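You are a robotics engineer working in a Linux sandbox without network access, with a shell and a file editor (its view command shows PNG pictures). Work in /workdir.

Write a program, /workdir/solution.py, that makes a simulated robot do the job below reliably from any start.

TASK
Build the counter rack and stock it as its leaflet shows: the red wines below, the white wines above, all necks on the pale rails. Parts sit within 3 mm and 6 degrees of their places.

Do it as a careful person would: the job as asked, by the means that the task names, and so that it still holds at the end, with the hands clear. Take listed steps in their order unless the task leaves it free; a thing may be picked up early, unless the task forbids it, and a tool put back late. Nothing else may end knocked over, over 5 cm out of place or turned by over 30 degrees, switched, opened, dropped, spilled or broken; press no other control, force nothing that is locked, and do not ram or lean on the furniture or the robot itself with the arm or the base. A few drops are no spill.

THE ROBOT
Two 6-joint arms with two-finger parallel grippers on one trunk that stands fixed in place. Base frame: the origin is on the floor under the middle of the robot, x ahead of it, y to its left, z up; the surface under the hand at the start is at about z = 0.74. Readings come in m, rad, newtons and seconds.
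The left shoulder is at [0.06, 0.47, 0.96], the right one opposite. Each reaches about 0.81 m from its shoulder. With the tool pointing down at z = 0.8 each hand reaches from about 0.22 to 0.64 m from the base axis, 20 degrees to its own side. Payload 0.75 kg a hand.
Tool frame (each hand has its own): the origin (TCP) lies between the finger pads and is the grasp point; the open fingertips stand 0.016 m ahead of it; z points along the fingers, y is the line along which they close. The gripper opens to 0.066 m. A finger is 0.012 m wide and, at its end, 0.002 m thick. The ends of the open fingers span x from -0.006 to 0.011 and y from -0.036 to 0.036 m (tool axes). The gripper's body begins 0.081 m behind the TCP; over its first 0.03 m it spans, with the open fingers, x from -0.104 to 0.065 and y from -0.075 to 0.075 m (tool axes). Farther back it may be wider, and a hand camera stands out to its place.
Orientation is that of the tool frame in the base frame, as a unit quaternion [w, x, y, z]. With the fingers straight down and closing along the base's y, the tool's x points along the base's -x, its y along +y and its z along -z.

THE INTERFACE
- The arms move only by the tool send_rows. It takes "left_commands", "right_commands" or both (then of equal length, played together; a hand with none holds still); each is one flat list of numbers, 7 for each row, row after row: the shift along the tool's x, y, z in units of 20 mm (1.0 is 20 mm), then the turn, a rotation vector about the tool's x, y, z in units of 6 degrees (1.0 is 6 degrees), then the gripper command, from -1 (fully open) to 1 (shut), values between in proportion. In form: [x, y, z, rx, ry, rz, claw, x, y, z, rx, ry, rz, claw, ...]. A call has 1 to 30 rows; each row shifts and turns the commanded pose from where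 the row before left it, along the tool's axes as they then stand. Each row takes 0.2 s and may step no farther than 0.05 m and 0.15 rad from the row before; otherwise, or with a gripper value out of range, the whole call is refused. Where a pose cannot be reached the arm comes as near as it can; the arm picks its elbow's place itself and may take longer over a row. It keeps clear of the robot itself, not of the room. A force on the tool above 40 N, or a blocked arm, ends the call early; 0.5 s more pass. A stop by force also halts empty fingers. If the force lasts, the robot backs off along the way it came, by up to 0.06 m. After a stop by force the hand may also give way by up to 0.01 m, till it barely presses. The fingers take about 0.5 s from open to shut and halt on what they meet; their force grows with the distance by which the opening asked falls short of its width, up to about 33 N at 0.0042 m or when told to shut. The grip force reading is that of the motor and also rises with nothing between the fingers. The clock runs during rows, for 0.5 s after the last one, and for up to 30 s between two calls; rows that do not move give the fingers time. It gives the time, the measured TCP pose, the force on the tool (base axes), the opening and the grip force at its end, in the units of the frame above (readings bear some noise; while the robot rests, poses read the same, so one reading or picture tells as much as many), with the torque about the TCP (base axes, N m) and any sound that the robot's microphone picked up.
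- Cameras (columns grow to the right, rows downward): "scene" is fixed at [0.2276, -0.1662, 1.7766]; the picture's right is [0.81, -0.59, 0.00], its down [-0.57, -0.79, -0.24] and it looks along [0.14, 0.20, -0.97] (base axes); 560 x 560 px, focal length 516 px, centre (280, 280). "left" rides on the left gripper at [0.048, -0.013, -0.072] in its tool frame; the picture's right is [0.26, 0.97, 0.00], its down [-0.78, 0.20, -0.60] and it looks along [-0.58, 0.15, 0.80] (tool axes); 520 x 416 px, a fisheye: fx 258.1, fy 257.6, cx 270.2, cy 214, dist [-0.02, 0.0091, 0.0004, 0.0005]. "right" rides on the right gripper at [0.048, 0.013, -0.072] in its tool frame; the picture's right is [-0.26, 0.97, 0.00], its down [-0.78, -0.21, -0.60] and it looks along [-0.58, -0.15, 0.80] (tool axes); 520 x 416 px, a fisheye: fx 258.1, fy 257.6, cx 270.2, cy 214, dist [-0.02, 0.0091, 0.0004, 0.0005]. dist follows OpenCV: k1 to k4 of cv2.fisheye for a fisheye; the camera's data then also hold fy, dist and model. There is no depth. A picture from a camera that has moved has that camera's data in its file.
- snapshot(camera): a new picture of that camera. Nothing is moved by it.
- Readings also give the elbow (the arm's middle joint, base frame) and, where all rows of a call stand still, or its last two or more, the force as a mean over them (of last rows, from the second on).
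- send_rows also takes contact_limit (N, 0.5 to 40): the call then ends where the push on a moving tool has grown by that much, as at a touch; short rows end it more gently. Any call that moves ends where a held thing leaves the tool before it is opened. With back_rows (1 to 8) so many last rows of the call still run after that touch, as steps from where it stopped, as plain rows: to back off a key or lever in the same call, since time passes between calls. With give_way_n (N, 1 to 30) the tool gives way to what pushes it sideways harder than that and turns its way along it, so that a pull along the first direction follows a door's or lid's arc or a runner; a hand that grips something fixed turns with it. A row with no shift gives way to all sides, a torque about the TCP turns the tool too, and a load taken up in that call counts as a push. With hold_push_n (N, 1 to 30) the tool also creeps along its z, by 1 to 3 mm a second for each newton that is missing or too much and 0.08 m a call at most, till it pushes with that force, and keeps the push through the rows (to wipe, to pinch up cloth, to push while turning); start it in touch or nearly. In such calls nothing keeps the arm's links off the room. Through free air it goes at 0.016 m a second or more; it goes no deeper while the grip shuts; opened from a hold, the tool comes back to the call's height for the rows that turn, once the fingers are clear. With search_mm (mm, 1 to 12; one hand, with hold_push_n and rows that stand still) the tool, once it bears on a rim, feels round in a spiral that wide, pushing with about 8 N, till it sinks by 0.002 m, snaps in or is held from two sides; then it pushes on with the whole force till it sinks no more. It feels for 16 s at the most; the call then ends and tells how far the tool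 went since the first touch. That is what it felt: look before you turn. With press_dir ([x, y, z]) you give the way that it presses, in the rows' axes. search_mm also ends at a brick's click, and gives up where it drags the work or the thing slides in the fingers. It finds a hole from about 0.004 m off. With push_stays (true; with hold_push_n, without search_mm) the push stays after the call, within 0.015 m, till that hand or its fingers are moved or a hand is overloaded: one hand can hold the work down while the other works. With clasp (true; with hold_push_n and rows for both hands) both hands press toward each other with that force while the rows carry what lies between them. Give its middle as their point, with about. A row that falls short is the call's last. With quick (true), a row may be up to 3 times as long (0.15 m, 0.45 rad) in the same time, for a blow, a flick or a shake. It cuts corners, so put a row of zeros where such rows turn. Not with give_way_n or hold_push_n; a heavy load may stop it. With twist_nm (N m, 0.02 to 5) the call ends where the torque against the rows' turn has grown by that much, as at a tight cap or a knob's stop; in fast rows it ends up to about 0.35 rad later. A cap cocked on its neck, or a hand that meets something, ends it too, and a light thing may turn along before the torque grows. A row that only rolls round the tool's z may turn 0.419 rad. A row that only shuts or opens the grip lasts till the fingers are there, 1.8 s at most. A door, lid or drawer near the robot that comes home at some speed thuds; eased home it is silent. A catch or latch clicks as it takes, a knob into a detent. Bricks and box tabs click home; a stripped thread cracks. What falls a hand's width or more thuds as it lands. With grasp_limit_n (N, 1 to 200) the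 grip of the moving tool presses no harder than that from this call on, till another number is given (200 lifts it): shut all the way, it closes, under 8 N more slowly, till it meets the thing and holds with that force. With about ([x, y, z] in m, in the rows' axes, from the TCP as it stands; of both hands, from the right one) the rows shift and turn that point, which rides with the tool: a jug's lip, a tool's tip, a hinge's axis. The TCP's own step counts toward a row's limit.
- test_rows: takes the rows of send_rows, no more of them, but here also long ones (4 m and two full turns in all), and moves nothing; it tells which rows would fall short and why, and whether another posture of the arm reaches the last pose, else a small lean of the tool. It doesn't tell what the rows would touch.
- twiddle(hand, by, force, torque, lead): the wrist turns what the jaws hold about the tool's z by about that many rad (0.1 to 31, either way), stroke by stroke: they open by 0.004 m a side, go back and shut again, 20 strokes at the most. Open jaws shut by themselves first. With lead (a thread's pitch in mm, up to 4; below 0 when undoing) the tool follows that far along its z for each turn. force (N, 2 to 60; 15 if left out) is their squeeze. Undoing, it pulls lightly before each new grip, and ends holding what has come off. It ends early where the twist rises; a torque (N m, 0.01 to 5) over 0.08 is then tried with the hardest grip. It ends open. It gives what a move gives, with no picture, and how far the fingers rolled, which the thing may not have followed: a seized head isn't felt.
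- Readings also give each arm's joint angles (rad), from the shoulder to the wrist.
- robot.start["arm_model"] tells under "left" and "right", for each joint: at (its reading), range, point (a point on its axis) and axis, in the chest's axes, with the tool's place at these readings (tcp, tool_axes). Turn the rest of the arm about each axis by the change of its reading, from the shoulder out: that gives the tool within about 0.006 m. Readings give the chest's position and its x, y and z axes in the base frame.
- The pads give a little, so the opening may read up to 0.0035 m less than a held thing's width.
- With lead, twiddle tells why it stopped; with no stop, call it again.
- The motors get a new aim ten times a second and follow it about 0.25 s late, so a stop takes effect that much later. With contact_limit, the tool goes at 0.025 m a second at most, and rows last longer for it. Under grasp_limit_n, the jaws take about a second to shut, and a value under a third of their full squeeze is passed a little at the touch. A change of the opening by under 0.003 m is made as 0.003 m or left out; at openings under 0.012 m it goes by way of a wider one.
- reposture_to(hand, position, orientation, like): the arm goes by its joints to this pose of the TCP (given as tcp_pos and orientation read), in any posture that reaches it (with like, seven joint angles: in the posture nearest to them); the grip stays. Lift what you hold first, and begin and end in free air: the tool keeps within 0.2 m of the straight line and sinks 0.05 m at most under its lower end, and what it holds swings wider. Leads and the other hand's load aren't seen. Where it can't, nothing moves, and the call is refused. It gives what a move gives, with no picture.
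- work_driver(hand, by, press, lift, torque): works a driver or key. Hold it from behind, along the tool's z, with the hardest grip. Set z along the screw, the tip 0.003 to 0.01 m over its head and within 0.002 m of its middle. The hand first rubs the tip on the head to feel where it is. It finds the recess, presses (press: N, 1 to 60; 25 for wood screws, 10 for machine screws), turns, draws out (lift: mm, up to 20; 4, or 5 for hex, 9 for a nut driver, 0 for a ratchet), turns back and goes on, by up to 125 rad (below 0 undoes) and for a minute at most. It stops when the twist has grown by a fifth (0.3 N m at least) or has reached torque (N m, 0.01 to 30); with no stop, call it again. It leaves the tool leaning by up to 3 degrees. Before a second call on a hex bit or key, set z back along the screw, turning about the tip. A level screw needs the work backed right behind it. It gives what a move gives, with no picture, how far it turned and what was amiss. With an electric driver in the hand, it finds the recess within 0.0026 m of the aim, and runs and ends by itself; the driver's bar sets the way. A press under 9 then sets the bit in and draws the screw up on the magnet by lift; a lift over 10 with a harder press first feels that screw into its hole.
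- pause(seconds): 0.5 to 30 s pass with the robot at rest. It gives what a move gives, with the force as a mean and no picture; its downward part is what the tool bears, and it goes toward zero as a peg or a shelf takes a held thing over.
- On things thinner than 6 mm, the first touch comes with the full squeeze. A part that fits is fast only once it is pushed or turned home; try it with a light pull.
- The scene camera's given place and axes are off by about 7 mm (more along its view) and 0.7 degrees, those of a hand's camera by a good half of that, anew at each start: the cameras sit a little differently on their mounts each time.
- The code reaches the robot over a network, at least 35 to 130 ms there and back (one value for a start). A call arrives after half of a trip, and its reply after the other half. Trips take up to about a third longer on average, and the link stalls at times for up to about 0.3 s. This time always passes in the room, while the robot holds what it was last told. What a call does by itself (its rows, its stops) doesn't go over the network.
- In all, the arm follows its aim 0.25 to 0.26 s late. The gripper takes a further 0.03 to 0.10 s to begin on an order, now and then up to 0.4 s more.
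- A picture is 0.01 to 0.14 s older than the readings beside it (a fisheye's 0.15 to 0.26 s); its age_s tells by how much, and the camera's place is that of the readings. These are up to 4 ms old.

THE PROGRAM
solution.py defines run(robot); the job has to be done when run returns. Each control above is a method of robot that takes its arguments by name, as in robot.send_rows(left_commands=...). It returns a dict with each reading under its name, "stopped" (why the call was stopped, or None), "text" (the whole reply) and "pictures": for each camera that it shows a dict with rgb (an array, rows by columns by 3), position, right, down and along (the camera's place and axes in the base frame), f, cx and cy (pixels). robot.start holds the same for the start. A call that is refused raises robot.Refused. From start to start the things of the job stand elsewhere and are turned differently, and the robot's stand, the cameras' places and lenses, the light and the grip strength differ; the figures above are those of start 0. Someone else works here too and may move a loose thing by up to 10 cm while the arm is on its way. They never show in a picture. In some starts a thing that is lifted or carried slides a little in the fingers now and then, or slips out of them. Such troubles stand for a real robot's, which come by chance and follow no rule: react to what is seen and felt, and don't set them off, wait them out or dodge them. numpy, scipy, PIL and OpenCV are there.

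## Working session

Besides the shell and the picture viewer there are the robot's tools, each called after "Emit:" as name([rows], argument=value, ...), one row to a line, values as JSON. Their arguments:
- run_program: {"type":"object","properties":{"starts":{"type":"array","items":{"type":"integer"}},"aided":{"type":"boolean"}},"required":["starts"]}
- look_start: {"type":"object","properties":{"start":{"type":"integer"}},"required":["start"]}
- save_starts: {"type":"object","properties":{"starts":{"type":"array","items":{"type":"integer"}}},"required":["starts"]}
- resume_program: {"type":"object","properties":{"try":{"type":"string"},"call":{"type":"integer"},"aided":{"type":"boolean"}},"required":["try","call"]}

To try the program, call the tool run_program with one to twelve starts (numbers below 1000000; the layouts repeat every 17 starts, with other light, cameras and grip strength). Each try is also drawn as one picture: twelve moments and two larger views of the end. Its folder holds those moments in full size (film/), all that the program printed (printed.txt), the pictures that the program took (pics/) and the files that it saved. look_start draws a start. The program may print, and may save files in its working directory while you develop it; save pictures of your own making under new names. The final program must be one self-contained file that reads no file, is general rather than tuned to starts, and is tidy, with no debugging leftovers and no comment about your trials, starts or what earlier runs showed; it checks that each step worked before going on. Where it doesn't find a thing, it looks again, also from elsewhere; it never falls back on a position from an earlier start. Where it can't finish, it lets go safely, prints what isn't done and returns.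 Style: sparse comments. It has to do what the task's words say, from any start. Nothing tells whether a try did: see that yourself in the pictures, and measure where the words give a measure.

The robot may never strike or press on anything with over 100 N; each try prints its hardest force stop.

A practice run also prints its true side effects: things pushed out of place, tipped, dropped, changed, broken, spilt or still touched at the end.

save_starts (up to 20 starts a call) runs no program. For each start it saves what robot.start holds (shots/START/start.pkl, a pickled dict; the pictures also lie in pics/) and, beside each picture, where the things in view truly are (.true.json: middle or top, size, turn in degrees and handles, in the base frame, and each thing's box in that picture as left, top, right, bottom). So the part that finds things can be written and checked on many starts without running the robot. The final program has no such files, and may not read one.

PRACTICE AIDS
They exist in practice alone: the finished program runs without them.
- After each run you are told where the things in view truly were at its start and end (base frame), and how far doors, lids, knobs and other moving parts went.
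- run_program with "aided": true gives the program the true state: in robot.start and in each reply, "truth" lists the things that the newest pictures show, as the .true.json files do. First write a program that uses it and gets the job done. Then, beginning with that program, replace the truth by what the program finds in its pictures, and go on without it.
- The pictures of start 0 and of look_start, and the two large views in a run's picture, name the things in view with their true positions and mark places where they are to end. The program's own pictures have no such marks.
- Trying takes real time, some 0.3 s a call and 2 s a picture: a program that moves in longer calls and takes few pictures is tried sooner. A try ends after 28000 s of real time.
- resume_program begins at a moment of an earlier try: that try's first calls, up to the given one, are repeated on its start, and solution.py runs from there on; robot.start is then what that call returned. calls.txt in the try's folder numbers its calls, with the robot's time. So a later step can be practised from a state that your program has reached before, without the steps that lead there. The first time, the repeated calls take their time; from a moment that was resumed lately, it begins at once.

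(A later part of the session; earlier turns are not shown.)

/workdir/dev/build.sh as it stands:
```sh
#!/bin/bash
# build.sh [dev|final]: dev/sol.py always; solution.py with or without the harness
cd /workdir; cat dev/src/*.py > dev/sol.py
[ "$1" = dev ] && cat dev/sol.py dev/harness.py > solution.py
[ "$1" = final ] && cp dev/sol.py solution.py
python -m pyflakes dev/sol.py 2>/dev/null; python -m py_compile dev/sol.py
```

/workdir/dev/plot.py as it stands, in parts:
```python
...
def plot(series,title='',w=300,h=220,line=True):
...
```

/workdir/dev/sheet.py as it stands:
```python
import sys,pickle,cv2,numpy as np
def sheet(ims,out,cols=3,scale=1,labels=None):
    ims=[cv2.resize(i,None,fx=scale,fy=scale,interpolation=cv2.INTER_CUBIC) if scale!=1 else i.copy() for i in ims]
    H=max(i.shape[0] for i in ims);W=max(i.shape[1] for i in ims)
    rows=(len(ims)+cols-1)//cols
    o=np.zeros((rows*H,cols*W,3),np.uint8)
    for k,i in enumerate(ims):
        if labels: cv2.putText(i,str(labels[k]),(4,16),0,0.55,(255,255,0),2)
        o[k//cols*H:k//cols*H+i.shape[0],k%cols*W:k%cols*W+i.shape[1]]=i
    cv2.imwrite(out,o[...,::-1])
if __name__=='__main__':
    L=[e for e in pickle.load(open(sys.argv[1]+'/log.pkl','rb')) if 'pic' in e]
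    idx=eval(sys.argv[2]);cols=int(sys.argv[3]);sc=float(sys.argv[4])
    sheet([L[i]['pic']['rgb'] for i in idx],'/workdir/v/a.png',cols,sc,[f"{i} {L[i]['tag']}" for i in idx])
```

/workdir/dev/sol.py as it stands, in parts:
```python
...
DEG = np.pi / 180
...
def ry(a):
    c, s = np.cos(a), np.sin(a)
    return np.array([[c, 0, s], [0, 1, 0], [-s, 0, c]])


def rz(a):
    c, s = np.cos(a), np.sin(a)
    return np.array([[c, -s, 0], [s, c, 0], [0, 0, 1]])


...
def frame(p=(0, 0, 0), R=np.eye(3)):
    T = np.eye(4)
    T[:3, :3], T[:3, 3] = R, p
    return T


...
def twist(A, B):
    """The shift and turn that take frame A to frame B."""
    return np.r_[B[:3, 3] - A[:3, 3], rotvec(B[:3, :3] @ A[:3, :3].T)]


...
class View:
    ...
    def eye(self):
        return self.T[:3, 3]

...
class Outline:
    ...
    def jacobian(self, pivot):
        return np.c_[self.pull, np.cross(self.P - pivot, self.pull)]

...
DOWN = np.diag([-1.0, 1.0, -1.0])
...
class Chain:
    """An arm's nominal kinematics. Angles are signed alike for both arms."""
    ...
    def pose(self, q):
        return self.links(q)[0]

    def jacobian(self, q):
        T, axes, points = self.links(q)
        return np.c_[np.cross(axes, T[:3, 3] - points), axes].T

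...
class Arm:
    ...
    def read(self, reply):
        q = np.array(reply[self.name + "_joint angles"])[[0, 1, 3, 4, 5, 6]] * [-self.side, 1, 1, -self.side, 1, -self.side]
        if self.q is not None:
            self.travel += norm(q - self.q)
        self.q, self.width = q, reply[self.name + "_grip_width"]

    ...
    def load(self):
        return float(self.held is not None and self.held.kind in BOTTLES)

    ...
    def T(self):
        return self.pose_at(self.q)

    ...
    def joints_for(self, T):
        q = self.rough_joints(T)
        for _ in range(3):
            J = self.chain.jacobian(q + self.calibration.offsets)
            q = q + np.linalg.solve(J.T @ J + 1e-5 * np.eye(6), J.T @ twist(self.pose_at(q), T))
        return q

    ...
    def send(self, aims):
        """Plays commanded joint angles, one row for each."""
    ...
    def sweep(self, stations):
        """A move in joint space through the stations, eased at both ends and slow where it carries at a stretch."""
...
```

```bash
cd /workdir/dev && cat plot.py | head -30; python - <<'EOF'
from util import *
np.set_printoptions(precision=1,suppress=True,linewidth=200)
M=pickle.load(open('/workdir/runs/015_start39/moves.pkl','rb'))
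M=[m for m in M if m['arm']=='left']
i0=[i for i,m in enumerate(M) if m['held']=='dark'][0]
prev=M[i0]
for m in M[i0+1:i0+48]:
    print(m['n'],'F' if m['free'] else 'c',' | '.join('%5.1f %3.0f %5.1f'%((m['aim'][j]-prev['aim'][j])*1e3,(m['q'][j]-prev['q'][j])*1e3,(m['q'][j]-m['aim'][j])*1e3) for j in range(6)))
    prev=m
EOF
```

```text
import numpy as np,cv2
COL=[(220,0,0),(0,150,0),(0,0,220),(200,120,0),(150,0,150),(0,150,150)]
def plot(series,title='',w=300,h=220,line=True):
    im=np.full((h,w,3),255,np.uint8)
    X=np.concatenate([np.asarray(s[0],float) for s in series]);Y=np.concatenate([np.asarray(s[1],float) for s in series])
    x0,x1,y0,y1=X.min(),X.max()+1e-9,Y.min(),Y.max()+1e-9
    f=lambda x,y:(int(35+(x-x0)/(x1-x0)*(w-45)),int(h-18-(y-y0)/(y1-y0)*(h-38)))
    if y0<0<y1: cv2.line(im,f(x0,0),f(x1,0),(190,190,190))
    if x0<0<x1: cv2.line(im,f(0,y0),f(0,y1),(190,190,190))
    for k,(x,y) in enumerate(series):
        P=[f(a,b) for a,b in zip(x,y)]
        for i,p in enumerate(P):
            cv2.circle(im,p,2,COL[k%6],-1)
            if i and line: cv2.line(im,P[i-1],p,COL[k%6])
    for t,p in (('%.3g'%y1,(0,24)),('%.3g'%y0,(0,h-18)),('%.3g'%x0,(30,h-4)),('%.3g'%x1,(w-45,h-4)),(title,(60,12))): cv2.putText(im,t,p,0,0.38,(0,0,0))
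    return im
19 F -572.8 -576  -2.9 | 116.7  97  18.9 | -466.8 -478   6.7 | 239.3 247  10.8 | -167.3 -146   7.2 | -975.4 -983  -0.0
3 F   5.5   4  -4.5 |  19.6  12  11.3 |  57.0  52   1.7 | -31.0 -34   7.8 | -60.7 -70  -2.0 |  37.5  35  -2.6
1 F  -1.3   0  -3.2 |  -8.0   0  19.3 |  -0.7   0   2.4 |   9.4   8   6.4 |   4.6   0  -6.6 |  -0.4   0  -2.1
1 F  -0.5   0  -2.7 |  -4.0   0  23.4 |  -0.5   0   2.9 |  -6.6  -5   8.0 |   0.5   5  -2.2 |  -0.4   0  -1.8
1 F  -0.3   0  -2.4 |  -2.9   0  26.2 |  -0.3  -2   1.2 |   6.2   9  10.8 |  -8.6  -1   5.4 |  -0.2  -5  -6.6
1 F  -0.3   0  -2.1 |  15.6   2  12.6 |  -0.7   6   7.9 |  -7.6 -18   0.3 |  -0.6 -11  -5.0 |   5.1  16   4.3
1 F  -0.2   0  -1.9 | -41.7  -5  49.3 |  -0.1  -2   6.0 |   8.1  14   6.2 |  12.6  12  -5.6 | -28.7 -32   1.0
1 F  -0.2   0  -1.8 |   5.3   0  44.0 |  11.9   3  -2.9 |  -7.5  -1  12.7 | -12.6  -8  -1.0 |   8.6   5  -2.6
1 F  -0.1   0  -1.6 |   3.7   0  40.3 |  -4.4   0   1.4 |   1.2   0  11.5 |  13.1  10  -4.1 |  -8.2  -5   0.6
1 F  -0.1   0  -1.5 |   2.5   0  37.7 |  -1.2 -14 -11.3 |  -0.3   0  11.8 |  -8.0  10  13.8 |   5.2  -3  -7.6
1 F  -0.1   0  -1.4 |   1.8   0  36.0 |  10.4   6 -15.7 |  -1.5  -2  11.3 |  -7.3 -12   9.1 |   3.4   5  -6.0
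1 F  -0.1   0  -1.3 |   1.2   0  34.8 |   3.7   7 -12.4 |   0.4  -2   8.9 |  -1.5  -5   5.6 |   0.7   3  -3.7
1 F  -0.1   0  -1.3 |   0.8   0  33.9 |  -6.0   0  -6.4 |   7.6   0   1.3 |  14.7   7  -2.1 |  -9.8  -1   5.1
1 F  -0.0   0  -1.2 |   0.5   0  33.4 |  -1.3   0  -5.0 |   1.4   0  -0.1 |  -1.1   0  -1.0 |  -1.2   0   6.4
7 c  -0.9  -2  -2.3 |  30.4   7  10.0 |  48.7  36 -17.7 | -27.4 -28  -0.7 | -66.4 -63   2.4 |  42.4  33  -3.0
4 F  -0.7   2   0.4 | -55.3  -9  56.3 | -38.1 -21  -0.6 |   7.7  16   7.7 |  30.7  33   4.7 | -24.0 -21   0.0
2 F  19.2  17  -1.8 | -41.5 -42  55.8 | 127.6 114 -14.2 | -125.8 -122  11.5 | -102.9 -96  11.5 | 133.5 127  -6.5
1 F  -0.4   0  -1.4 |   7.6  -1  47.2 |  -6.4   3  -4.8 |  -2.0  -2  11.5 |  13.3   6   4.2 |  -2.1   0  -4.3
1 F  -0.3   0  -1.0 |   3.7   0  43.5 |  -0.4   7   2.7 |  -2.3 -11   2.8 | -11.7 -18  -2.1 |   3.6   6  -1.9
1 F  -0.2   0  -0.8 |   2.7   0  40.8 |   0.4   0   2.3 |   0.1   6   8.7 |   2.3   2  -2.4 |   7.8   1  -8.7
1 F  -0.2   0  -0.7 |   1.9   0  38.9 |   0.3   0   2.0 |  -6.0   0  14.7 |  -0.8   0  -1.6 |   1.5   0 -10.3
1 F  -0.1   0  -0.6 |   1.3   0  37.6 |   0.2   0   1.8 |  -2.9   0  17.6 |  -0.2   2   0.6 |   1.2  -1 -12.5
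1 F  -0.1   0  -0.5 |   0.9   0  36.7 |   0.1   0   1.7 |  -1.5   0  19.1 |  -5.8   1   7.4 |   1.3   0 -13.8
1 F  -0.1   0  -0.5 |   0.6   0  36.0 |   0.1   0   1.6 |  -1.4   0  20.4 |  -0.6   0   8.0 |   1.2   0 -15.0
1 F  -0.0   0  -0.4 |   0.5   0  35.6 |   0.1   0   1.5 |  -1.3   0  21.8 |  -0.5   0   8.5 |   1.2   0 -16.2
1 F  -0.0   0  -0.4 |   0.3   0  35.3 |   0.0   2   3.5 |   2.2  -7  12.5 |  -2.0 -12  -1.5 |   2.7  15  -4.0
1 F  -0.0   0  -0.4 |   0.3   0  35.0 |   0.6   0   2.9 |   4.4  -2   6.2 |   7.0  11   2.6 |  -4.6  -3  -2.4
1 F  -0.0   0  -0.4 |   0.2   0  34.8 |   0.4   0   2.4 |   1.1  -2   3.0 |  -8.3  -9   1.9 |  -0.6   0  -1.7
1 F  -0.0   0  -0.4 |   0.2   0  34.6 |   0.3   2   4.1 |   1.4   5   6.6 |   8.0   0  -6.1 |  -0.5   0  -1.2
1 F   0.0   0  -0.4 | -22.0  -9  47.6 |   0.8   0   3.3 |   2.4   0   4.2 |   7.7  10  -3.8 | -22.5 -21   0.3
1 F  -0.0   0  -0.4 |  40.8   0   6.8 |   0.6   1   3.7 |   1.0   2   5.2 |  -0.8   2  -1.0 |  -0.9  -2  -0.9
1 F  -0.0   0  -0.4 |   1.8   9  14.0 |   0.7   0   2.9 |  -1.3   0   6.4 |  -7.1   0   6.1 |   1.6   0  -2.4
1 F   0.0  -3  -3.4 | -39.6 -11  42.6 |   0.4   6   8.5 |  -0.7   2   9.1 |  -0.9  -9  -2.1 |   1.0   4   0.5
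7 c  -2.9  -2  -2.5 |  59.9  19   1.7 |  20.6  10  -2.0 | -15.2 -25  -0.7 | -35.8 -35  -1.3 |  33.1  33   0.4
4 F  -1.4   2   0.9 | -63.3 -17  48.0 | -26.4 -12  12.4 |  10.9  13   1.4 |  26.1  25  -2.4 | -22.8 -16   7.2
2 F  20.4  19  -0.5 | -20.1 -18  50.1 |  93.9  78  -3.5 | -142.7 -135   9.1 | -68.9 -58   8.5 | 142.6 136   0.6
1 F  -0.3   0  -0.2 |   6.3   0  43.8 |  -3.6   0   0.1 |  -3.3  -8   4.4 |  12.4   0  -3.9 |  -8.9  -2   7.6
1 F  -0.2   0  -0.0 |   4.0   0  39.8 |  -1.2   2   3.3 |   7.5   7   3.9 |   0.6   2  -2.5 |  -1.5  -3   6.0
1 F  -0.1   0   0.1 |   2.7   0  37.1 |  -0.2   0   3.5 |  -9.0   0  12.9 |  -9.6  -7   0.1 |   8.8  -2  -4.8
1 F  -0.1   0   0.2 |   1.9   0  35.2 |  -0.1   0   3.7 |  -1.4   0  14.3 |   8.2   2  -6.1 |   1.4   0  -6.1
1 F  -0.1   0   0.2 |  26.3   6  14.9 |  -0.0   0   3.7 |  -9.1 -21   2.4 |   0.0   5  -1.1 |  13.8  25   5.1
1 F  -0.0   0   0.2 |  -5.2   0  20.1 |  -0.0   0   3.7 |   4.8   3   0.6 |  -9.9  -5   3.8 |  -4.2  -4   5.3
1 F  -0.0   0   0.2 |  -3.6   0  23.7 |   0.0   0   3.7 |   0.5   4   4.1 |   0.9   0   2.9 |   0.8  -5  -0.5
1 F   0.0   0   0.2 |  -2.6   0  26.3 |   0.0  -5  -1.4 |  -6.2   5  15.2 |   0.5   2   4.4 |   6.1  -9 -15.5
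6 c  -3.0  -2   1.2 |  38.2  14   2.1 |   7.3   5  -3.6 | -10.0 -19   6.2 | -19.7 -23   1.1 |  22.1  26 -11.6
4 F   0.9  -1  -0.7 | -67.7 -20  49.8 | -15.7  -3   9.0 |  22.8  21   4.4 |  22.7  16  -5.6 | -41.2 -26   3.6
2 F -15.8 -13   2.1 |  55.9  21  14.9 | -69.1 -67  11.1 | 133.2 124  -4.8 |  69.1  71  -3.7 | -120.6 -115   9.2
```

```bash
cd /workdir/dev && cat > t31.py <<'EOF'
from util import *
from plot import plot
rows=[]
for f in glob.glob('/workdir/runs/01[25]_*/moves.pkl'):
    M=pickle.load(open(f,'rb'))
    for arm in('left','right'):
        A=[m for m in M if m['arm']==arm]
        for a,m in zip(A,A[1:]):
            if m['free'] and m['n']<=3 and m['held'] in(None,'post'):
                rows.append((m['n'],(m['goal']-m['before'])*1e3,(m['q']-m['before'])*1e3,(m['aim']-a['aim'])*1e3,(a['q']-a['before'])*1e3))
n=np.array([r[0] for r in rows]);W,G,A,Pv=(np.array([r[k] for r in rows]) for k in(1,2,3,4))
ims=[]
for j in range(6):
    k=(np.abs(W[:,j])<25)&(np.abs(G[:,j])<35)
    same=k&(W[:,j]*Pv[:,j]>0)&(n==1);rev=k&(W[:,j]*Pv[:,j]<=0)&(n==1)
    ims.append(plot([(W[same,j],(G-W)[same,j]),(W[rev,j],(G-W)[rev,j])],'q%d want vs miss (red same)'%j,420,300,False))
    for name,s in(('same',same),('rev',rev),('multi',(n>1))):
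        s=s&(np.abs(W[:,j])>1.2); e=((G-W)[:,j]*np.sign(W[:,j]))[s]
        print(j,name,s.sum(),'overshoot mean %.1f sd %.1f'%(e.mean(),e.std()),end=' | ')
    s=np.abs(W[:,j])<1.2;print('idle',s.sum(),'rms %.1f'%np.sqrt((G[s,j]**2).mean()))
cv2.imwrite('/workdir/v/a.png',np.vstack([np.hstack(ims[:3]),np.hstack(ims[3:])])[...,::-1])
EOF
python t31.py
```

```text
0 same 13 overshoot mean -3.2 sd 2.9 | 0 rev 40 overshoot mean -0.8 sd 4.6 | 0 multi 119 overshoot mean -0.6 sd 2.0 | idle 614 rms 0.8
1 same 132 overshoot mean -0.3 sd 3.8 | 1 rev 63 overshoot mean -0.4 sd 4.1 | 1 multi 182 overshoot mean 0.6 sd 3.0 | idle 404 rms 0.6
2 same 47 overshoot mean -2.3 sd 6.3 | 2 rev 58 overshoot mean -0.6 sd 6.5 | 2 multi 169 overshoot mean -0.6 sd 4.5 | idle 493 rms 1.7
3 same 162 overshoot mean -0.6 sd 4.7 | 3 rev 341 overshoot mean 0.0 sd 3.9 | 3 multi 157 overshoot mean -0.2 sd 4.9 | idle 116 rms 2.3
4 same 243 overshoot mean 0.5 sd 4.5 | 4 rev 252 overshoot mean 0.1 sd 4.4 | 4 multi 182 overshoot mean -0.4 sd 4.0 | idle 90 rms 3.1
5 same 161 overshoot mean 0.1 sd 5.6 | 5 rev 303 overshoot mean -0.4 sd 4.7 | 5 multi 167 overshoot mean -0.7 sd 5.6 | idle 140 rms 3.8
```

View /workdir/v/a.png

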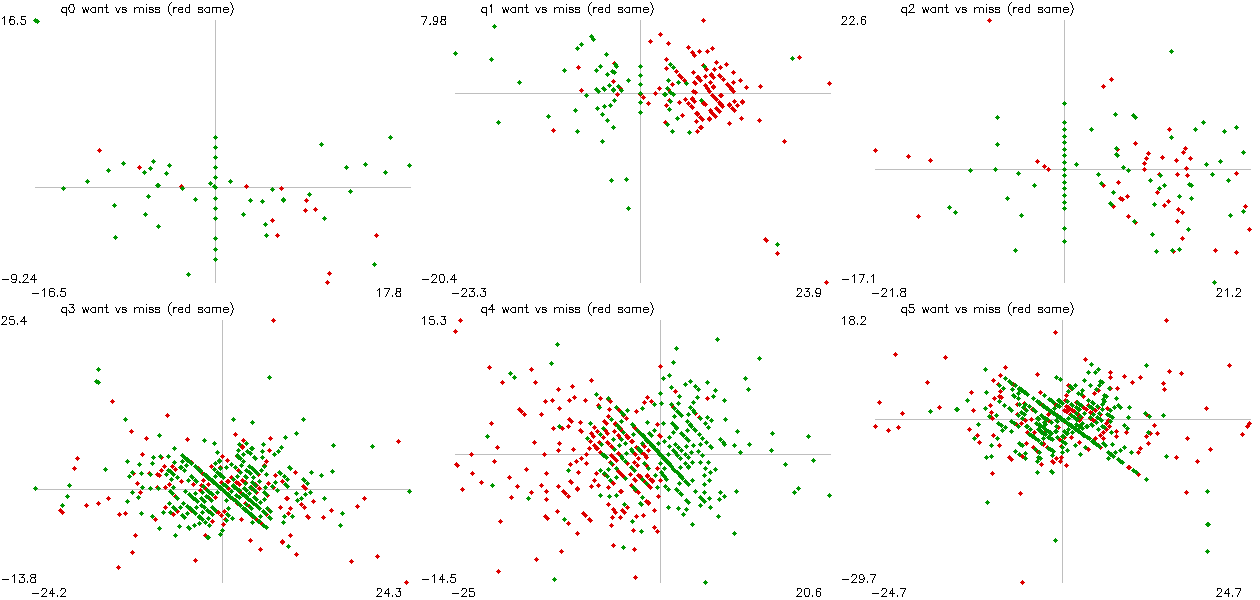

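```bash
cd /workdir/dev && cat > t32.py <<'EOF'
from util import *
from plot import plot
np.set_printoptions(precision=2,suppress=True,linewidth=200)
pairs=[[] for j in range(6)];E=[];T=[]
for f in glob.glob('/workdir/runs/01[25]_*/moves.pkl'):
    M=pickle.load(open(f,'rb'))
    for arm in('left','right'):
        A=[m for m in M if m['arm']==arm]
        ch=Chain(np.array([0.06,0.47 if arm=='left' else -0.47,0.96]))
        for i,m in enumerate(A):
            if not m['free'] or m['load']: continue
            if m['n']==1: E.append(m['q']-m['goal']);T.append(twist(ch.pose(m['goal']),ch.pose(m['q'])))
            for b in A[i+1:i+10]:
                if not b['free'] or b['load'] or b['held']!=m['held'] or np.abs(b['q']-m['q']).max()>0.15: break
                for j in range(6):
                    d1,d2=m['q'][j]-m['before'][j],b['q'][j]-b['before'][j]
                    if min(abs(d1),abs(d2))>0.0015:
                        pairs[j].append((abs(b['q'][j]-m['q'][j])*1e3,((b['q']-b['aim'])[j]-(m['q']-m['aim'])[j])*1e3*np.sign(d1),d1*d2>0,abs(b['aim'][j]-m['aim'][j])*1e3))
for j in range(6):
    P=np.array(pairs[j]);s=P[:,2]>0
    print(j,'rms diff by |dq|:',' '.join('%d:%.1f(%d)'%(a,np.sqrt((P[k,1]**2).mean()),k.sum()) for a,b in((0,1.5),(1.5,3.5),(3.5,6.5),(6.5,10.5),(10.5,16),(16,25),(25,40),(40,150)) for k in [s&(P[:,0]>=a)&(P[:,0]<b)] if k.sum()>2),' opposite: %.1f +- %.1f'%(P[~s,1].mean(),P[~s,1].std()))
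    print(j,'rms diff by |daim|:',' '.join('%d:%.1f(%d)'%(a,np.sqrt((P[k,1]**2).mean()),k.sum()) for a,b in((0,1),(1,2),(2,3.5),(3.5,6.5),(6.5,10.5),(10.5,16),(16,25),(25,40),(40,150)) for k in [s&(P[:,3]>=a)&(P[:,3]<b)] if k.sum()>2))
print(np.corrcoef(np.array(E).T));print(np.array(T).std(0)*1e3, np.median(np.abs(T),0)*1.48e3)
EOF
python t32.py
```

```text
0 rms diff by |dq|: 0:3.3(7) 1:2.6(80) 3:2.9(48) 6:2.8(56) 10:3.8(30) 16:4.5(22) 25:3.9(15) 40:3.7(10)  opposite: 1.1 +- 3.6
0 rms diff by |daim|: 0:4.2(25) 1:4.1(35) 2:3.1(39) 3:2.6(56) 6:2.3(40) 10:2.6(30) 16:3.9(20) 25:3.5(14) 40:3.7(9)
1 rms diff by |dq|: 1:10.2(46) 3:9.5(41) 6:7.6(77) 10:7.1(51) 16:3.9(26) 25:7.0(135) 40:5.1(492)  opposite: 20.0 +- 15.2
1 rms diff by |daim|: 0:3.2(8) 1:6.1(15) 2:4.5(16) 3:4.4(53) 6:6.5(73) 10:10.4(49) 16:13.1(34) 25:7.5(134) 40:4.9(484)
2 rms diff by |dq|: 0:8.9(19) 1:6.2(107) 3:6.8(67) 6:8.7(97) 10:9.4(86) 16:8.7(130) 25:11.1(107) 40:12.6(89)  opposite: 7.0 +- 11.1
2 rms diff by |daim|: 0:6.7(51) 1:8.1(43) 2:10.4(59) 3:11.0(83) 6:8.2(91) 10:7.7(78) 16:8.7(102) 25:9.4(107) 40:11.4(88)
3 rms diff by |dq|: 0:4.1(89) 1:4.7(207) 3:4.8(202) 6:4.8(229) 10:5.7(141) 16:6.7(145) 25:8.1(78) 40:10.2(85)  opposite: 2.4 +- 5.4
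3 rms diff by |daim|: 0:4.8(122) 1:4.9(110) 2:5.8(123) 3:4.7(189) 6:5.2(191) 10:5.8(165) 16:5.9(112) 25:8.0(80) 40:9.4(84)
4 rms diff by |dq|: 0:4.3(54) 1:4.9(180) 3:5.4(148) 6:7.0(175) 10:9.1(97) 16:8.4(97) 25:6.6(157) 40:6.1(758)  opposite: 2.6 +- 6.6
4 rms diff by |daim|: 0:6.7(119) 1:6.0(97) 2:5.9(82) 3:6.2(150) 6:7.6(152) 10:6.1(74) 16:8.2(86) 25:5.7(145) 40:6.1(754)
5 rms diff by |dq|: 0:4.2(59) 1:5.4(174) 3:5.3(184) 6:6.4(203) 10:7.2(183) 16:7.3(158) 25:10.3(127) 40:9.9(123)  opposite: 1.7 +- 6.8
5 rms diff by |daim|: 0:5.9(97) 1:6.1(99) 2:7.2(102) 3:6.6(207) 6:6.8(165) 10:5.8(159) 16:7.0(147) 25:8.9(109) 40:10.0(126)
[[ 1.   -0.2   0.08 -0.12 -0.05  0.25]
 [-0.2   1.   -0.29  0.02  0.21 -0.03]
 [ 0.08 -0.29  1.   -0.12 -0.63  0.15]
 [-0.12  0.02 -0.12  1.    0.13 -0.77]
 [-0.05  0.21 -0.63  0.13  1.   -0.14]
 [ 0.25 -0.03  0.15 -0.77 -0.14  1.  ]]
[0.84 0.89 1.44 3.41 3.49 3.03] [0.68 0.67 0.52 3.19 3.13 2.83]
```

```bash
cd /workdir && dev/build.sh none; cp dev/sol.py solution.py && cat >> solution.py <<'EOF'


def run(robot):
    import pickle
    arm = Arm(robot, "right")
    T = frame((0.42, -0.1, 0.93), rz(0.3) @ ry(-0.15) @ DOWN)
    arm.sweep([arm.joints_for(T)])
    log = []
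    def step(tag, d, rows=1, extra=None):
        aims = [arm.aim + np.array(d) * 1e-3 * (k + 1) / rows for k in range(rows)]
        if extra is not None:
            aims = [aims[-1] + np.array(extra) * 1e-3] + aims[-1:]
        arm.send(aims)
        log.append((tag, arm.aim.copy(), arm.q.copy()))
    e = np.eye(6)
    for k in range(6): step("zero", 0 * e[0])
    for k in range(4): step("zero5", 0 * e[0], 5)
    for j in (5, 4, 3, 2, 0, 1):
        size = {1: 3, 2: 2}.get(j, 1.2)
        for s in (1, -1):
            for k in range(22): step("q%d" % j, s * size * e[j])
    for s in (1, -1):
        for k in range(22): step("wiggle4", s * 1.2 * e[4], extra=30 * e[5])
    pickle.dump(log, open("steps.pkl", "wb"))
EOF
```

```text
(no output)
```

Emit:
run_program(starts=[0])

```text
start 0: the program ran to its end; ended at 254 s after 319 calls; force stops 0; side effects: none; picture: runs/019_start0/film.png
truly, at the start (base frame, m): brass rack post middle [0.272, 0.117, 0.785], turned -86.0 degrees; brass rack post middle [0.485, -0.369, 0.785], turned 18.0 degrees; brass rack post middle [0.582, 0.113, 0.775], turned 65.0 degrees; brass rack post middle [0.529, -0.013, 0.785], turned 148.0 degrees; pale neck rail middle [0.565, -0.146, 0.764], turned -108.0 degrees; dark body rail middle [0.534, 0.125, 0.764], turned -90.0 degrees; sealed red quarter bottle middle [0.365, 0.245, 0.775], turned 90.0 degrees; sealed red quarter bottle middle [0.365, 0.333, 0.775], turned 90.0 degrees; sealed white quarter bottle middle [0.365, -0.245, 0.775], turned 90.0 degrees; sealed white quarter bottle middle [0.365, -0.333, 0.775], turned 90.0 degrees; bottle rack base middle [0.369, 0.0, 0.77], turned -90.0 degrees; counter rack work board middle [0.409, 0.0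, 0.751], turned -90.0 degrees
truly, at the end (base frame, m): brass rack post middle [0.272, 0.117, 0.785], turned -86.0 degrees; brass rack post middle [0.485, -0.369, 0.785], turned 18.0 degrees; brass rack post middle [0.582, 0.113, 0.775], turned 65.0 degrees; brass rack post middle [0.529, -0.013, 0.785], turned 148.0 degrees; pale neck rail middle [0.565, -0.146, 0.764], turned -108.0 degrees; dark body rail middle [0.534, 0.125, 0.764], turned -90.0 degrees; sealed red quarter bottle middle [0.365, 0.245, 0.775], turned 90.0 degrees; sealed red quarter bottle middle [0.365, 0.333, 0.775], turned 90.0 degrees; sealed white quarter bottle middle [0.365, -0.245, 0.775], turned 90.0 degrees; sealed white quarter bottle middle [0.365, -0.333, 0.775], turned 90.0 degrees; bottle rack base middle [0.369, 0.0, 0.77], turned -90.0 degrees; counter rack work board middle [0.409, 0.0, 0.751], turned -90.0 degrees; counter rack leaflet middle [0.745, -0.079, 0.873], turned -92.0 degrees
```

```bash
cd /workdir/dev && cat > t33.py <<'EOF'
from util import *
from plot import plot
L=pickle.load(open(glob.glob('/workdir/runs/019*/steps.pkl')[0],'rb'))
print([np.round((q-L[0][2])*1e3).astype(int).tolist() for t,a,q in L[:10]])
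ims=[]
for tag,j in(('q5',5),('q4',4),('q3',3),('q2',2),('q0',0),('q1',1),('wiggle4',4)):
    A=np.array([a for t,a,q in L if t==tag]);Q=np.array([q for t,a,q in L if t==tag])
    ims.append(plot([((A[:,j]-A[0,j])*1e3,(Q[:,j]-A[0,j])*1e3)],tag+' q vs aim',330,230))
    ims.append(plot([(np.arange(len(A)),(Q[:,k]-Q[0,k])*1e3) for k in range(6) if k!=j],tag+' others',330,230))
ims+=[ims[0]*0]*2
cv2.imwrite('/workdir/v/a.png',np.vstack([np.hstack(ims[i:i+4]) for i in range(0,16,4)])[...,::-1])
EOF
python t33.py
```

```text
[[0, 0, 0, 0, 0, 0], [0, 0, 0, 0, 0, 0], [0, 0, 0, 0, 0, 0], [0, 0, 0, 0, 0, 0], [0, 0, 0, 0, 0, 0], [0, 0, 0, 0, 0, 0], [0, 0, 0, 0, 0, 0], [0, 0, 0, 0, 0, 0], [0, 0, 0, 0, 0, 0], [0, 0, 0, 0, 0, 0]]
```

View /workdir/v/a.png

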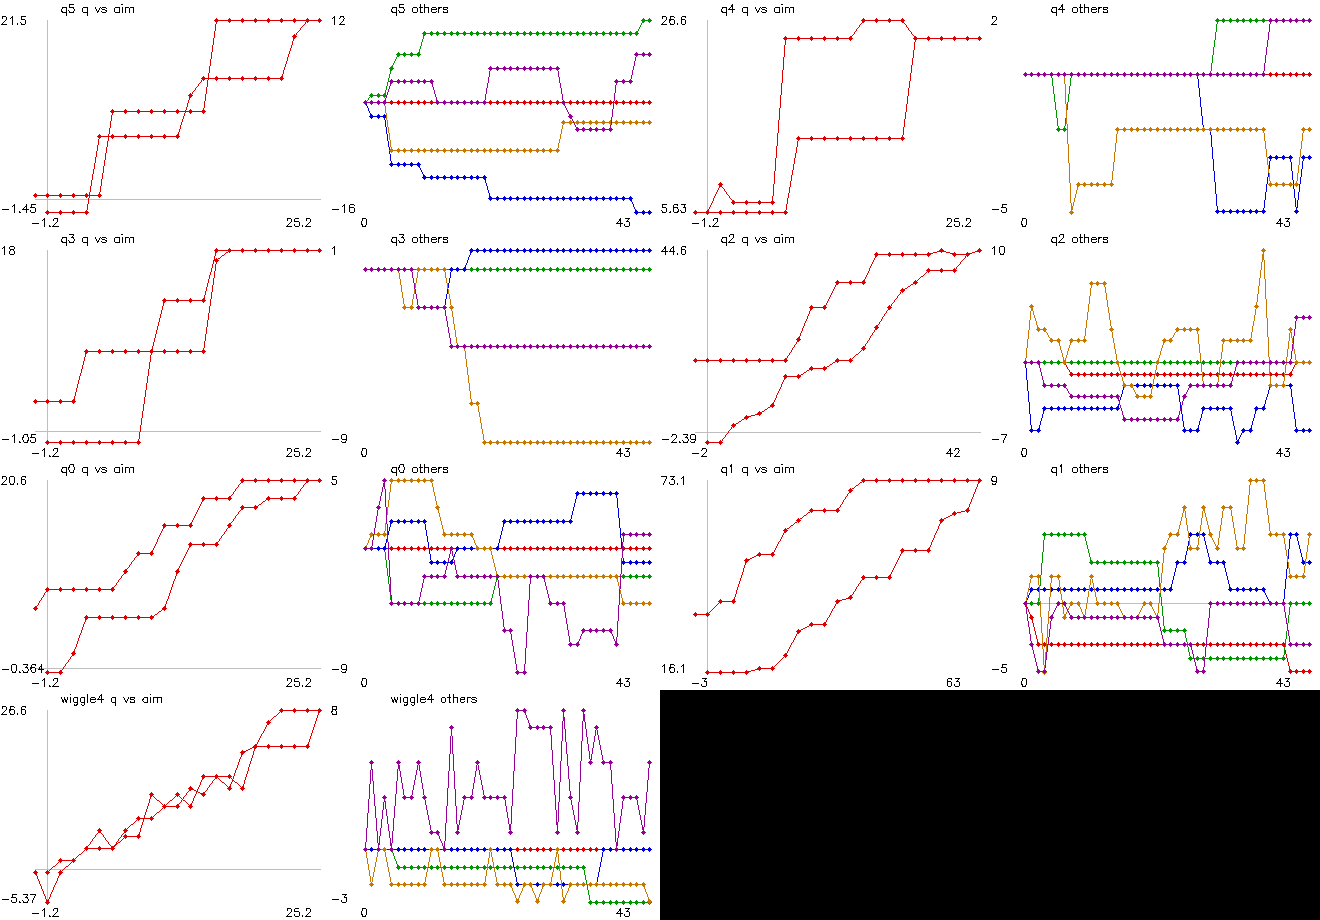

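```bash
cd /workdir && cp dev/sol.py solution.py && cat >> solution.py <<'EOF'


def run(robot):
    import pickle
    arm = Arm(robot, "right")
    T = frame((0.42, -0.1, 0.93), rz(0.3) @ ry(-0.15) @ DOWN)
    arm.sweep([arm.joints_for(T)])
    log = []
    def rows(tag, R):
        flat = []
        for r in R:
            flat += [float(v) for v in np.r_[np.array(r[:3]) * 1e-3 / 0.02, np.array(r[3:]) * 1e-3 / (6 * DEG), -1]]
        reply = robot.send_rows(right_commands=flat)
        arm.read(reply)
        log.append((tag, np.sum(R, 0), arm.q.copy(), reply["right_tcp_pos"], reply["t"]))
    e = np.eye(6)
    for j, size, n in ((5, 1.0, 60), (4, 1.0, 60), (0, 0.2, 50), (1, 0.2, 50)):
        for s in (1, -1):
            for k in range(n): rows("c%d" % j, [s * size * e[j]])
    for size in (3, 6, 9, 12, 15, 20, 30, 60):
        for k in range(5):
            for s in (1, -1): rows("roll%d" % size, [s * size * e[5]])
    pickle.dump(log, open("steps.pkl", "wb"))
EOF
```

```text
(no output)
```

Emit:
run_program(starts=[0], aided=true)

```text
start 0: the program ran to its end; ended at 394 s after 521 calls; force stops 0; side effects: none; picture: runs/020_start0/film.png
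truly, at the start (base frame, m): brass rack post middle [0.272, 0.117, 0.785], turned -86.0 degrees; brass rack post middle [0.485, -0.369, 0.785], turned 18.0 degrees; brass rack post middle [0.582, 0.113, 0.775], turned 65.0 degrees; brass rack post middle [0.529, -0.013, 0.785], turned 148.0 degrees; pale neck rail middle [0.565, -0.146, 0.764], turned -108.0 degrees; dark body rail middle [0.534, 0.125, 0.764], turned -90.0 degrees; sealed red quarter bottle middle [0.365, 0.245, 0.775], turned 90.0 degrees; sealed red quarter bottle middle [0.365, 0.333, 0.775], turned 90.0 degrees; sealed white quarter bottle middle [0.365, -0.245, 0.775], turned 90.0 degrees; sealed white quarter bottle middle [0.365, -0.333, 0.775], turned 90.0 degrees; bottle rack base middle [0.369, 0.0, 0.77], turned -90.0 degrees; counter rack work board middle [0.409, 0.0, 0.751], turned -90.0 degrees
truly, at the end (base frame, m): brass rack post middle [0.272, 0.117, 0.785], turned -86.0 degrees; brass rack post middle [0.485, -0.369, 0.785], turned 18.0 degrees; brass rack post middle [0.582, 0.113, 0.775], turned 65.0 degrees; brass rack post middle [0.529, -0.013, 0.785], turned 148.0 degrees; pale neck rail middle [0.565, -0.146, 0.764], turned -108.0 degrees; dark body rail middle [0.534, 0.125, 0.764], turned -90.0 degrees; sealed red quarter bottle middle [0.365, 0.245, 0.775], turned 90.0 degrees; sealed red quarter bottle middle [0.365, 0.333, 0.775], turned 90.0 degrees; sealed white quarter bottle middle [0.365, -0.245, 0.775], turned 90.0 degrees; sealed white quarter bottle middle [0.365, -0.333, 0.775], turned 90.0 degrees; bottle rack base middle [0.369, 0.0, 0.77], turned -90.0 degrees; counter rack work board middle [0.409, 0.0, 0.751], turned -90.0 degrees; counter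 rack leaflet middle [0.745, -0.079, 0.873], turned -92.0 degrees
```

```bash
cd /workdir/dev && cat > t34.py <<'EOF'
from util import *
from plot import plot
L=pickle.load(open(glob.glob('/workdir/runs/020*/steps.pkl')[0],'rb'))
ch=Chain(np.array([0.06,-0.47,0.96]))
ims=[]
for j in(5,4,0,1):
    S=[l for l in L if l[0]=='c%d'%j];A=np.cumsum([l[1] for l in S],0);Q=np.array([l[2] for l in S])
    T0=ch.pose(Q[0]);D=np.array([twist(T0,ch.pose(q)) for q in Q]);D=np.c_[D[:,:3]@T0[:3,:3],D[:,3:]@T0[:3,:3]]*1e3
    ims.append(plot([(A[:,j],D[:,j])],'c%d moved vs command'%j,440,250))
    ims.append(plot([(np.arange(len(A)),(Q[:,k]-Q[0,k])*1e3) for k in range(6)],'joints',440,250))
    ims.append(plot([(np.arange(len(A)),D[:,k]) for k in range(6) if k!=j],'other tool dofs',440,250))
cv2.imwrite('/workdir/v/a.png',np.vstack([np.hstack(ims[i:i+3]) for i in range(0,12,3)])[...,::-1])
for size in (3, 6, 9, 12, 15, 20, 30, 60):
    print(size,[round(l[2][5]*1e3) for l in L if l[0]=='roll%d'%size])
EOF
python t34.py
```

```text
3 [552, 552, 552, 550, 550, 550, 550, 550, 550, 550]
6 [550, 550, 550, 550, 550, 550, 550, 550, 550, 550]
9 [550, 550, 550, 550, 550, 550, 550, 550, 550, 550]
12 [550, 550, 553, 552, 553, 550, 553, 550, 553, 550]
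15 [552, 552, 557, 548, 559, 555, 559, 553, 559, 555]
20 [560, 555, 562, 555, 565, 552, 567, 555, 560, 557]
30 [571, 557, 576, 553, 576, 555, 571, 548, 571, 557]
60 [602, 548, 604, 553, 609, 548, 606, 552, 602, 553]
```

View /workdir/v/a.png

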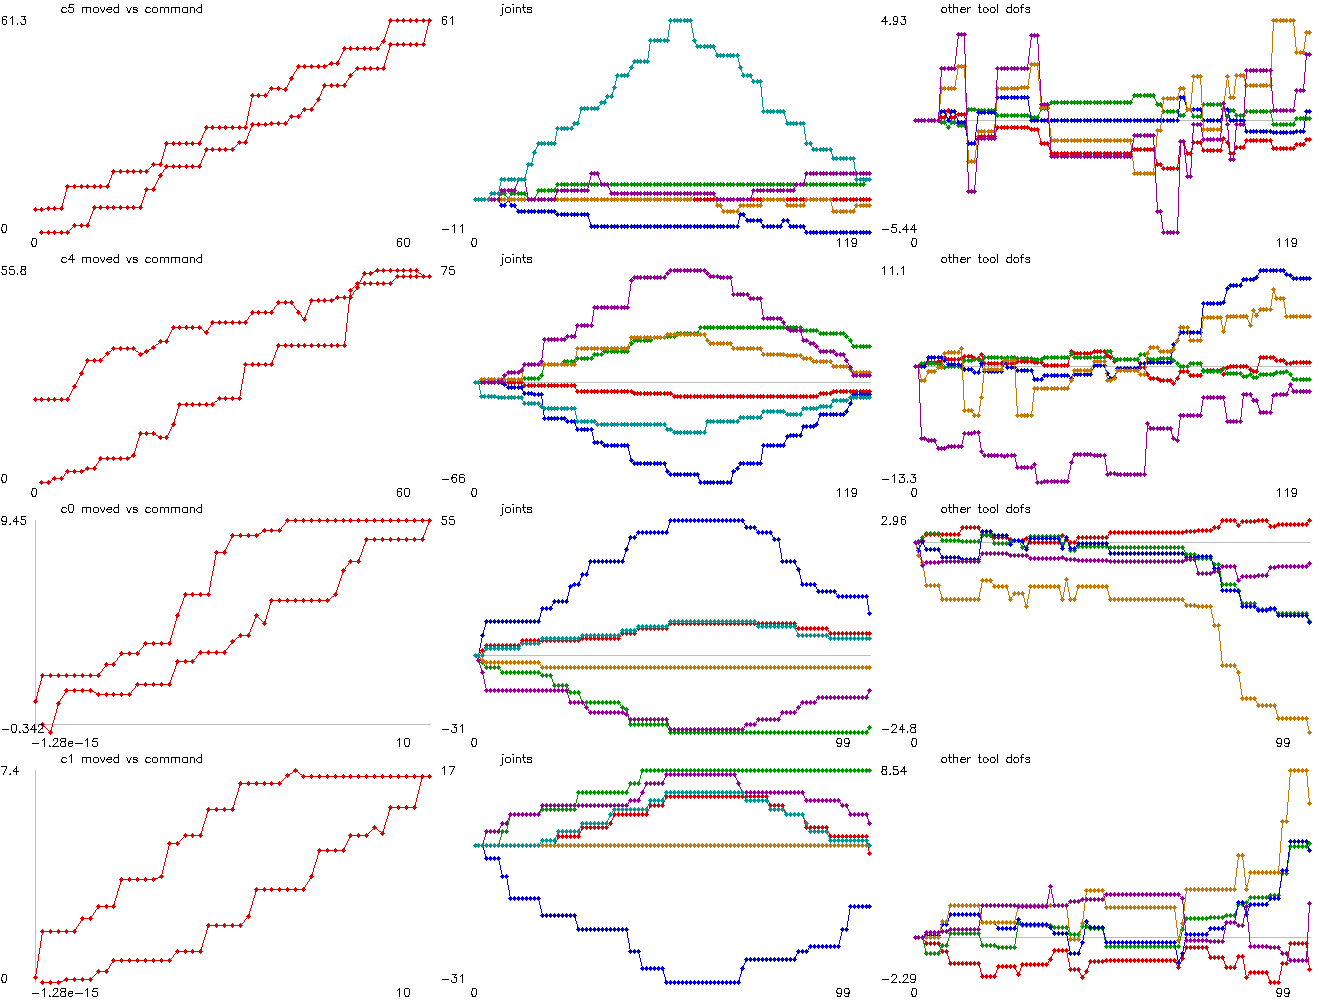

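```bash
cd /workdir && cp dev/sol.py solution.py && cat >> solution.py <<'EOF'


def run(robot):
    import pickle
    arm = Arm(robot, "right")
    T = frame((0.42, -0.1, 0.93), rz(0.3) @ ry(-0.15) @ DOWN)
    arm.sweep([arm.joints_for(T)])
    log, e, centre = [], np.eye(6), arm.aim.copy()
    rng = np.random.default_rng(0)
    def play(aims, **kw):
        flat, T = [], arm.chain.pose(arm.aim)
        for aim in aims:
            G = arm.chain.pose(aim); d = twist(T, G); R = T[:3, :3]
            flat += [float(v) for v in (*(R.T @ d[:3] / 0.02), *(R.T @ d[3:] / (6 * DEG)), -1)]
            T = G
        reply = robot.send_rows(right_commands=flat, **kw)
        arm.read(reply); arm.aim = aims[-1].copy()
        return reply
    size = np.array([9, 24, 18, 10, 10, 10]) * 1e-3
    for tag in ("plain", "slow", "roll", "shoulder", "shoulder2", "quick", "tiny", "roll1", "reposture"):
        sign = np.array([1, 1, -1, 1, -1, 1])
        for k in range(24):
            sign = -sign
            aim = centre + sign * size * rng.uniform(0.9, 1.2, 6)
            if tag == "plain": r = play([aim, aim])
            if tag == "slow": r = play(list(np.linspace(arm.aim, aim, 6)[1:]) + [aim])
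            if tag == "roll": r = play([aim, aim - 0.06 * sign[5] * e[5], aim, aim])
            if tag == "roll1": r = play([aim - 0.04 * sign[5] * e[5], aim, aim])
            if tag == "shoulder": r = play([aim - 0.015 * sign[1] * e[1], aim, aim])
            if tag == "shoulder2": r = play([aim, aim - 0.022 * sign[1] * e[1], aim, aim])
            if tag == "quick": r = play([aim, aim], quick=True)
            if tag == "tiny": r = play([aim, aim + 1e-4 * e[5], aim, aim + 1e-4 * e[5], aim])
            if tag == "reposture":
                G = arm.chain.pose(aim); x, y, z, w = Rotation.from_matrix(G[:3, :3]).as_quat()
                r = robot.reposture_to(hand="right", position=[float(v) for v in G[:3, 3]], orientation=[float(v) for v in (w, x, y, z)], like=r["right_joint angles"])
                arm.read(r); arm.aim = aim
            log.append((tag, sign, aim, arm.q.copy(), r["t"], r["right_force"], r["right_ft_torque"]))
    print(r["text"][:600])
    pickle.dump(log, open("steps.pkl", "wb"))
EOF
cat > dev/t35.py <<'EOF'
from util import *
np.set_printoptions(precision=1,suppress=True,linewidth=200)
L=pickle.load(open(sorted(glob.glob('/workdir/runs/*/steps.pkl'))[-1],'rb'))
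ch=Chain(np.array([0.06,-0.47,0.96]))
for tag in dict.fromkeys(l[0] for l in L):
    S=[l for l in L if l[0]==tag][2:];R=np.array([l[3]-l[2] for l in S])*1e3;s=S[0][1]
    a,b=R[0::2],R[1::2];E=np.vstack([a-a.mean(0),b-b.mean(0)])
    C=E@ch.jacobian(S[0][3]).T
    print('%-10s'%tag,'sd',E.std(0),'cart',C.std(0),'half band',(b.mean(0)-a.mean(0))*s/2,'mid',R.mean(0),'dt %.1f'%np.diff([l[4] for l in S]).mean())
EOF
```

```text
(no output)
```

Emit:
run_program(starts=[0], aided=true)

```text
start 0: the program ran to its end; ended at 267 s after 217 calls; force stops 0; side effects: none; picture: runs/021_start0/film.png
truly, at the start (base frame, m): brass rack post middle [0.272, 0.117, 0.785], turned -86.0 degrees; brass rack post middle [0.485, -0.369, 0.785], turned 18.0 degrees; brass rack post middle [0.582, 0.113, 0.775], turned 65.0 degrees; brass rack post middle [0.529, -0.013, 0.785], turned 148.0 degrees; pale neck rail middle [0.565, -0.146, 0.764], turned -108.0 degrees; dark body rail middle [0.534, 0.125, 0.764], turned -90.0 degrees; sealed red quarter bottle middle [0.365, 0.245, 0.775], turned 90.0 degrees; sealed red quarter bottle middle [0.365, 0.333, 0.775], turned 90.0 degrees; sealed white quarter bottle middle [0.365, -0.245, 0.775], turned 90.0 degrees; sealed white quarter bottle middle [0.365, -0.333, 0.775], turned 90.0 degrees; bottle rack base middle [0.369, 0.0, 0.77], turned -90.0 degrees; counter rack work board middle [0.409, 0.0, 0.751], turned -90.0 degrees
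truly, at the end (base frame, m): brass rack post middle [0.272, 0.117, 0.785], turned -86.0 degrees; brass rack post middle [0.485, -0.369, 0.785], turned 18.0 degrees; brass rack post middle [0.582, 0.113, 0.775], turned 65.0 degrees; brass rack post middle [0.529, -0.013, 0.785], turned 148.0 degrees; pale neck rail middle [0.565, -0.146, 0.764], turned -108.0 degrees; dark body rail middle [0.534, 0.125, 0.764], turned -90.0 degrees; sealed red quarter bottle middle [0.365, 0.245, 0.775], turned 90.0 degrees; sealed red quarter bottle middle [0.365, 0.333, 0.775], turned 90.0 degrees; sealed white quarter bottle middle [0.365, -0.245, 0.775], turned 90.0 degrees; sealed white quarter bottle middle [0.365, -0.333, 0.775], turned 90.0 degrees; bottle rack base middle [0.369, 0.0, 0.77], turned -90.0 degrees; counter rack work board middle [0.409, 0.0, 0.751], turned -90.0 degrees; counter rack leaflet middle [0.745, -0.079, 0.873], turned -92.0 degrees
t: 267.1
left_tcp_pos: [0.3784, 0.1744, 0.9997]
left_orientation: [-0.007, 0.002, 1.0, 0.005]
left_force: [-1.2, 0.2, -0.8]
left_ft_torque: [-0.24, -0.1, 0.01]
left_grip_width: 0.066
left_gripper_force: 0.0
left_joint angles: [0.747, 0.278, 0.0, 1.401, 0.002, 1.48, 0.744]
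left_elbow: [0.162, 0.3753, 1.2319]
right_tcp_pos: [0.4197, -0.0947, 0.9226]
right_orientation: [0.071, -0.148, 0.986, 0.012]
right_force: [-10.4, -9.5, -1.0]
right_ft_torque: [-0.32, 0.15, 0.03]
right_grip_width: 0.066
right_gripper_force: 0.0
right_joint angles: [0.834, 0.529, 0.0, 1.272, -0.077, 1.216, 0.559]
right_elbow:
```

```bash
cd /workdir/dev && python t35.py
```

```text
plain      sd [2.5 3.7 5.  2.4 4.  3.6] cart [1.1 1.  1.5 2.2 2.5 2.7] half band [ 1.4 14.3  7.   3.3  4.8  2.4] mid [ 1.5 22.3  9.8 -0.  -2.6  1.9] dt 1.0
slow       sd [1.8 2.7 4.3 2.6 2.3 2.7] cart [0.8 0.8 0.6 2.1 2.  2.3] half band [ 2.8 15.4  7.7  3.2  4.1  3.3] mid [-0.3 28.2 -1.3 -0.2  3.7 -1. ] dt 1.8
roll       sd [1.2 2.1 4.  1.1 2.3 2.2] cart [0.6 0.8 0.5 1.2 1.5 2.2] half band [ 1.4 12.9  3.7  0.3  1.   4.5] mid [ 1.5 29.2 -3.6  0.3  4.4  0.1] dt 1.4
shoulder   sd [1.3 3.9 6.2 1.7 4.1 2.8] cart [1.  0.8 0.9 2.4 1.8 2.4] half band [ 1.5 15.6  7.5  2.1  0.9  2.1] mid [-0.6 28.4 -1.6  0.5  3.4  0.3] dt 1.2
shoulder2  sd [1.8 2.6 4.8 1.4 3.5 2.2] cart [0.7 1.  1.  1.7 1.8 2. ] half band [ 1.7 14.1  4.9  2.1  0.4  1.2] mid [-2.9 28.1 -3.3  1.2  4.7 -1.8] dt 1.4
quick      sd [2.7 4.1 5.7 2.2 6.5 4. ] cart [1.2 1.3 1.7 2.4 2.2 2.4] half band [ 0.9 14.9  7.7  3.1  3.1  1.4] mid [-1.8 32.1 -7.8  0.7  5.6 -1.3] dt 1.0
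tiny       sd [1.9 3.1 4.9 2.1 4.1 2.5] cart [0.9 0.8 0.7 3.2 1.9 2.4] half band [ 1.4 13.2  5.3  2.5  3.3  2.6] mid [-2.3 31.  -8.6  0.2  6.9 -1.3] dt 1.5
roll1      sd [2.1 3.6 5.7 1.7 3.  3.1] cart [1.  1.1 0.7 2.  1.9 2.3] half band [ 1.8 13.4  5.7  1.4  3.2  4.2] mid [-2.  31.7 -9.   0.4  7.7 -0.9] dt 1.2
reposture  sd [1.1 1.8 2.8 2.1 3.3 3.3] cart [0.3 0.3 0.4 2.5 1.9 2.7] half band [ 1.7 15.3  9.4  3.4  3.8  2.6] mid [-0.6 22.4  5.3  0.7  2.9 -1.4] dt 0.8
```

```bash
cd /workdir/dev && cat > t36.py <<'EOF'
from util import *
from plot import plot
np.set_printoptions(precision=1,suppress=True,linewidth=200)
L=pickle.load(open(sorted(glob.glob('/workdir/runs/*/steps.pkl'))[-1],'rb'))
ch=Chain(np.array([0.06,-0.47,0.96]))
D=np.array([twist(ch.pose(l[2]),ch.pose(l[3])) for l in L])*1e3
ims=[plot([(np.arange(len(D))[p::2],D[p::2,k]) for p in(0,1)],'dof %d'%k,660,230) for k in range(6)]
cv2.imwrite('/workdir/v/a.png',np.vstack([np.hstack(ims[i:i+2]) for i in range(0,6,2)])[...,::-1])
EOF
python t36.py
```

```text
(no output)
```

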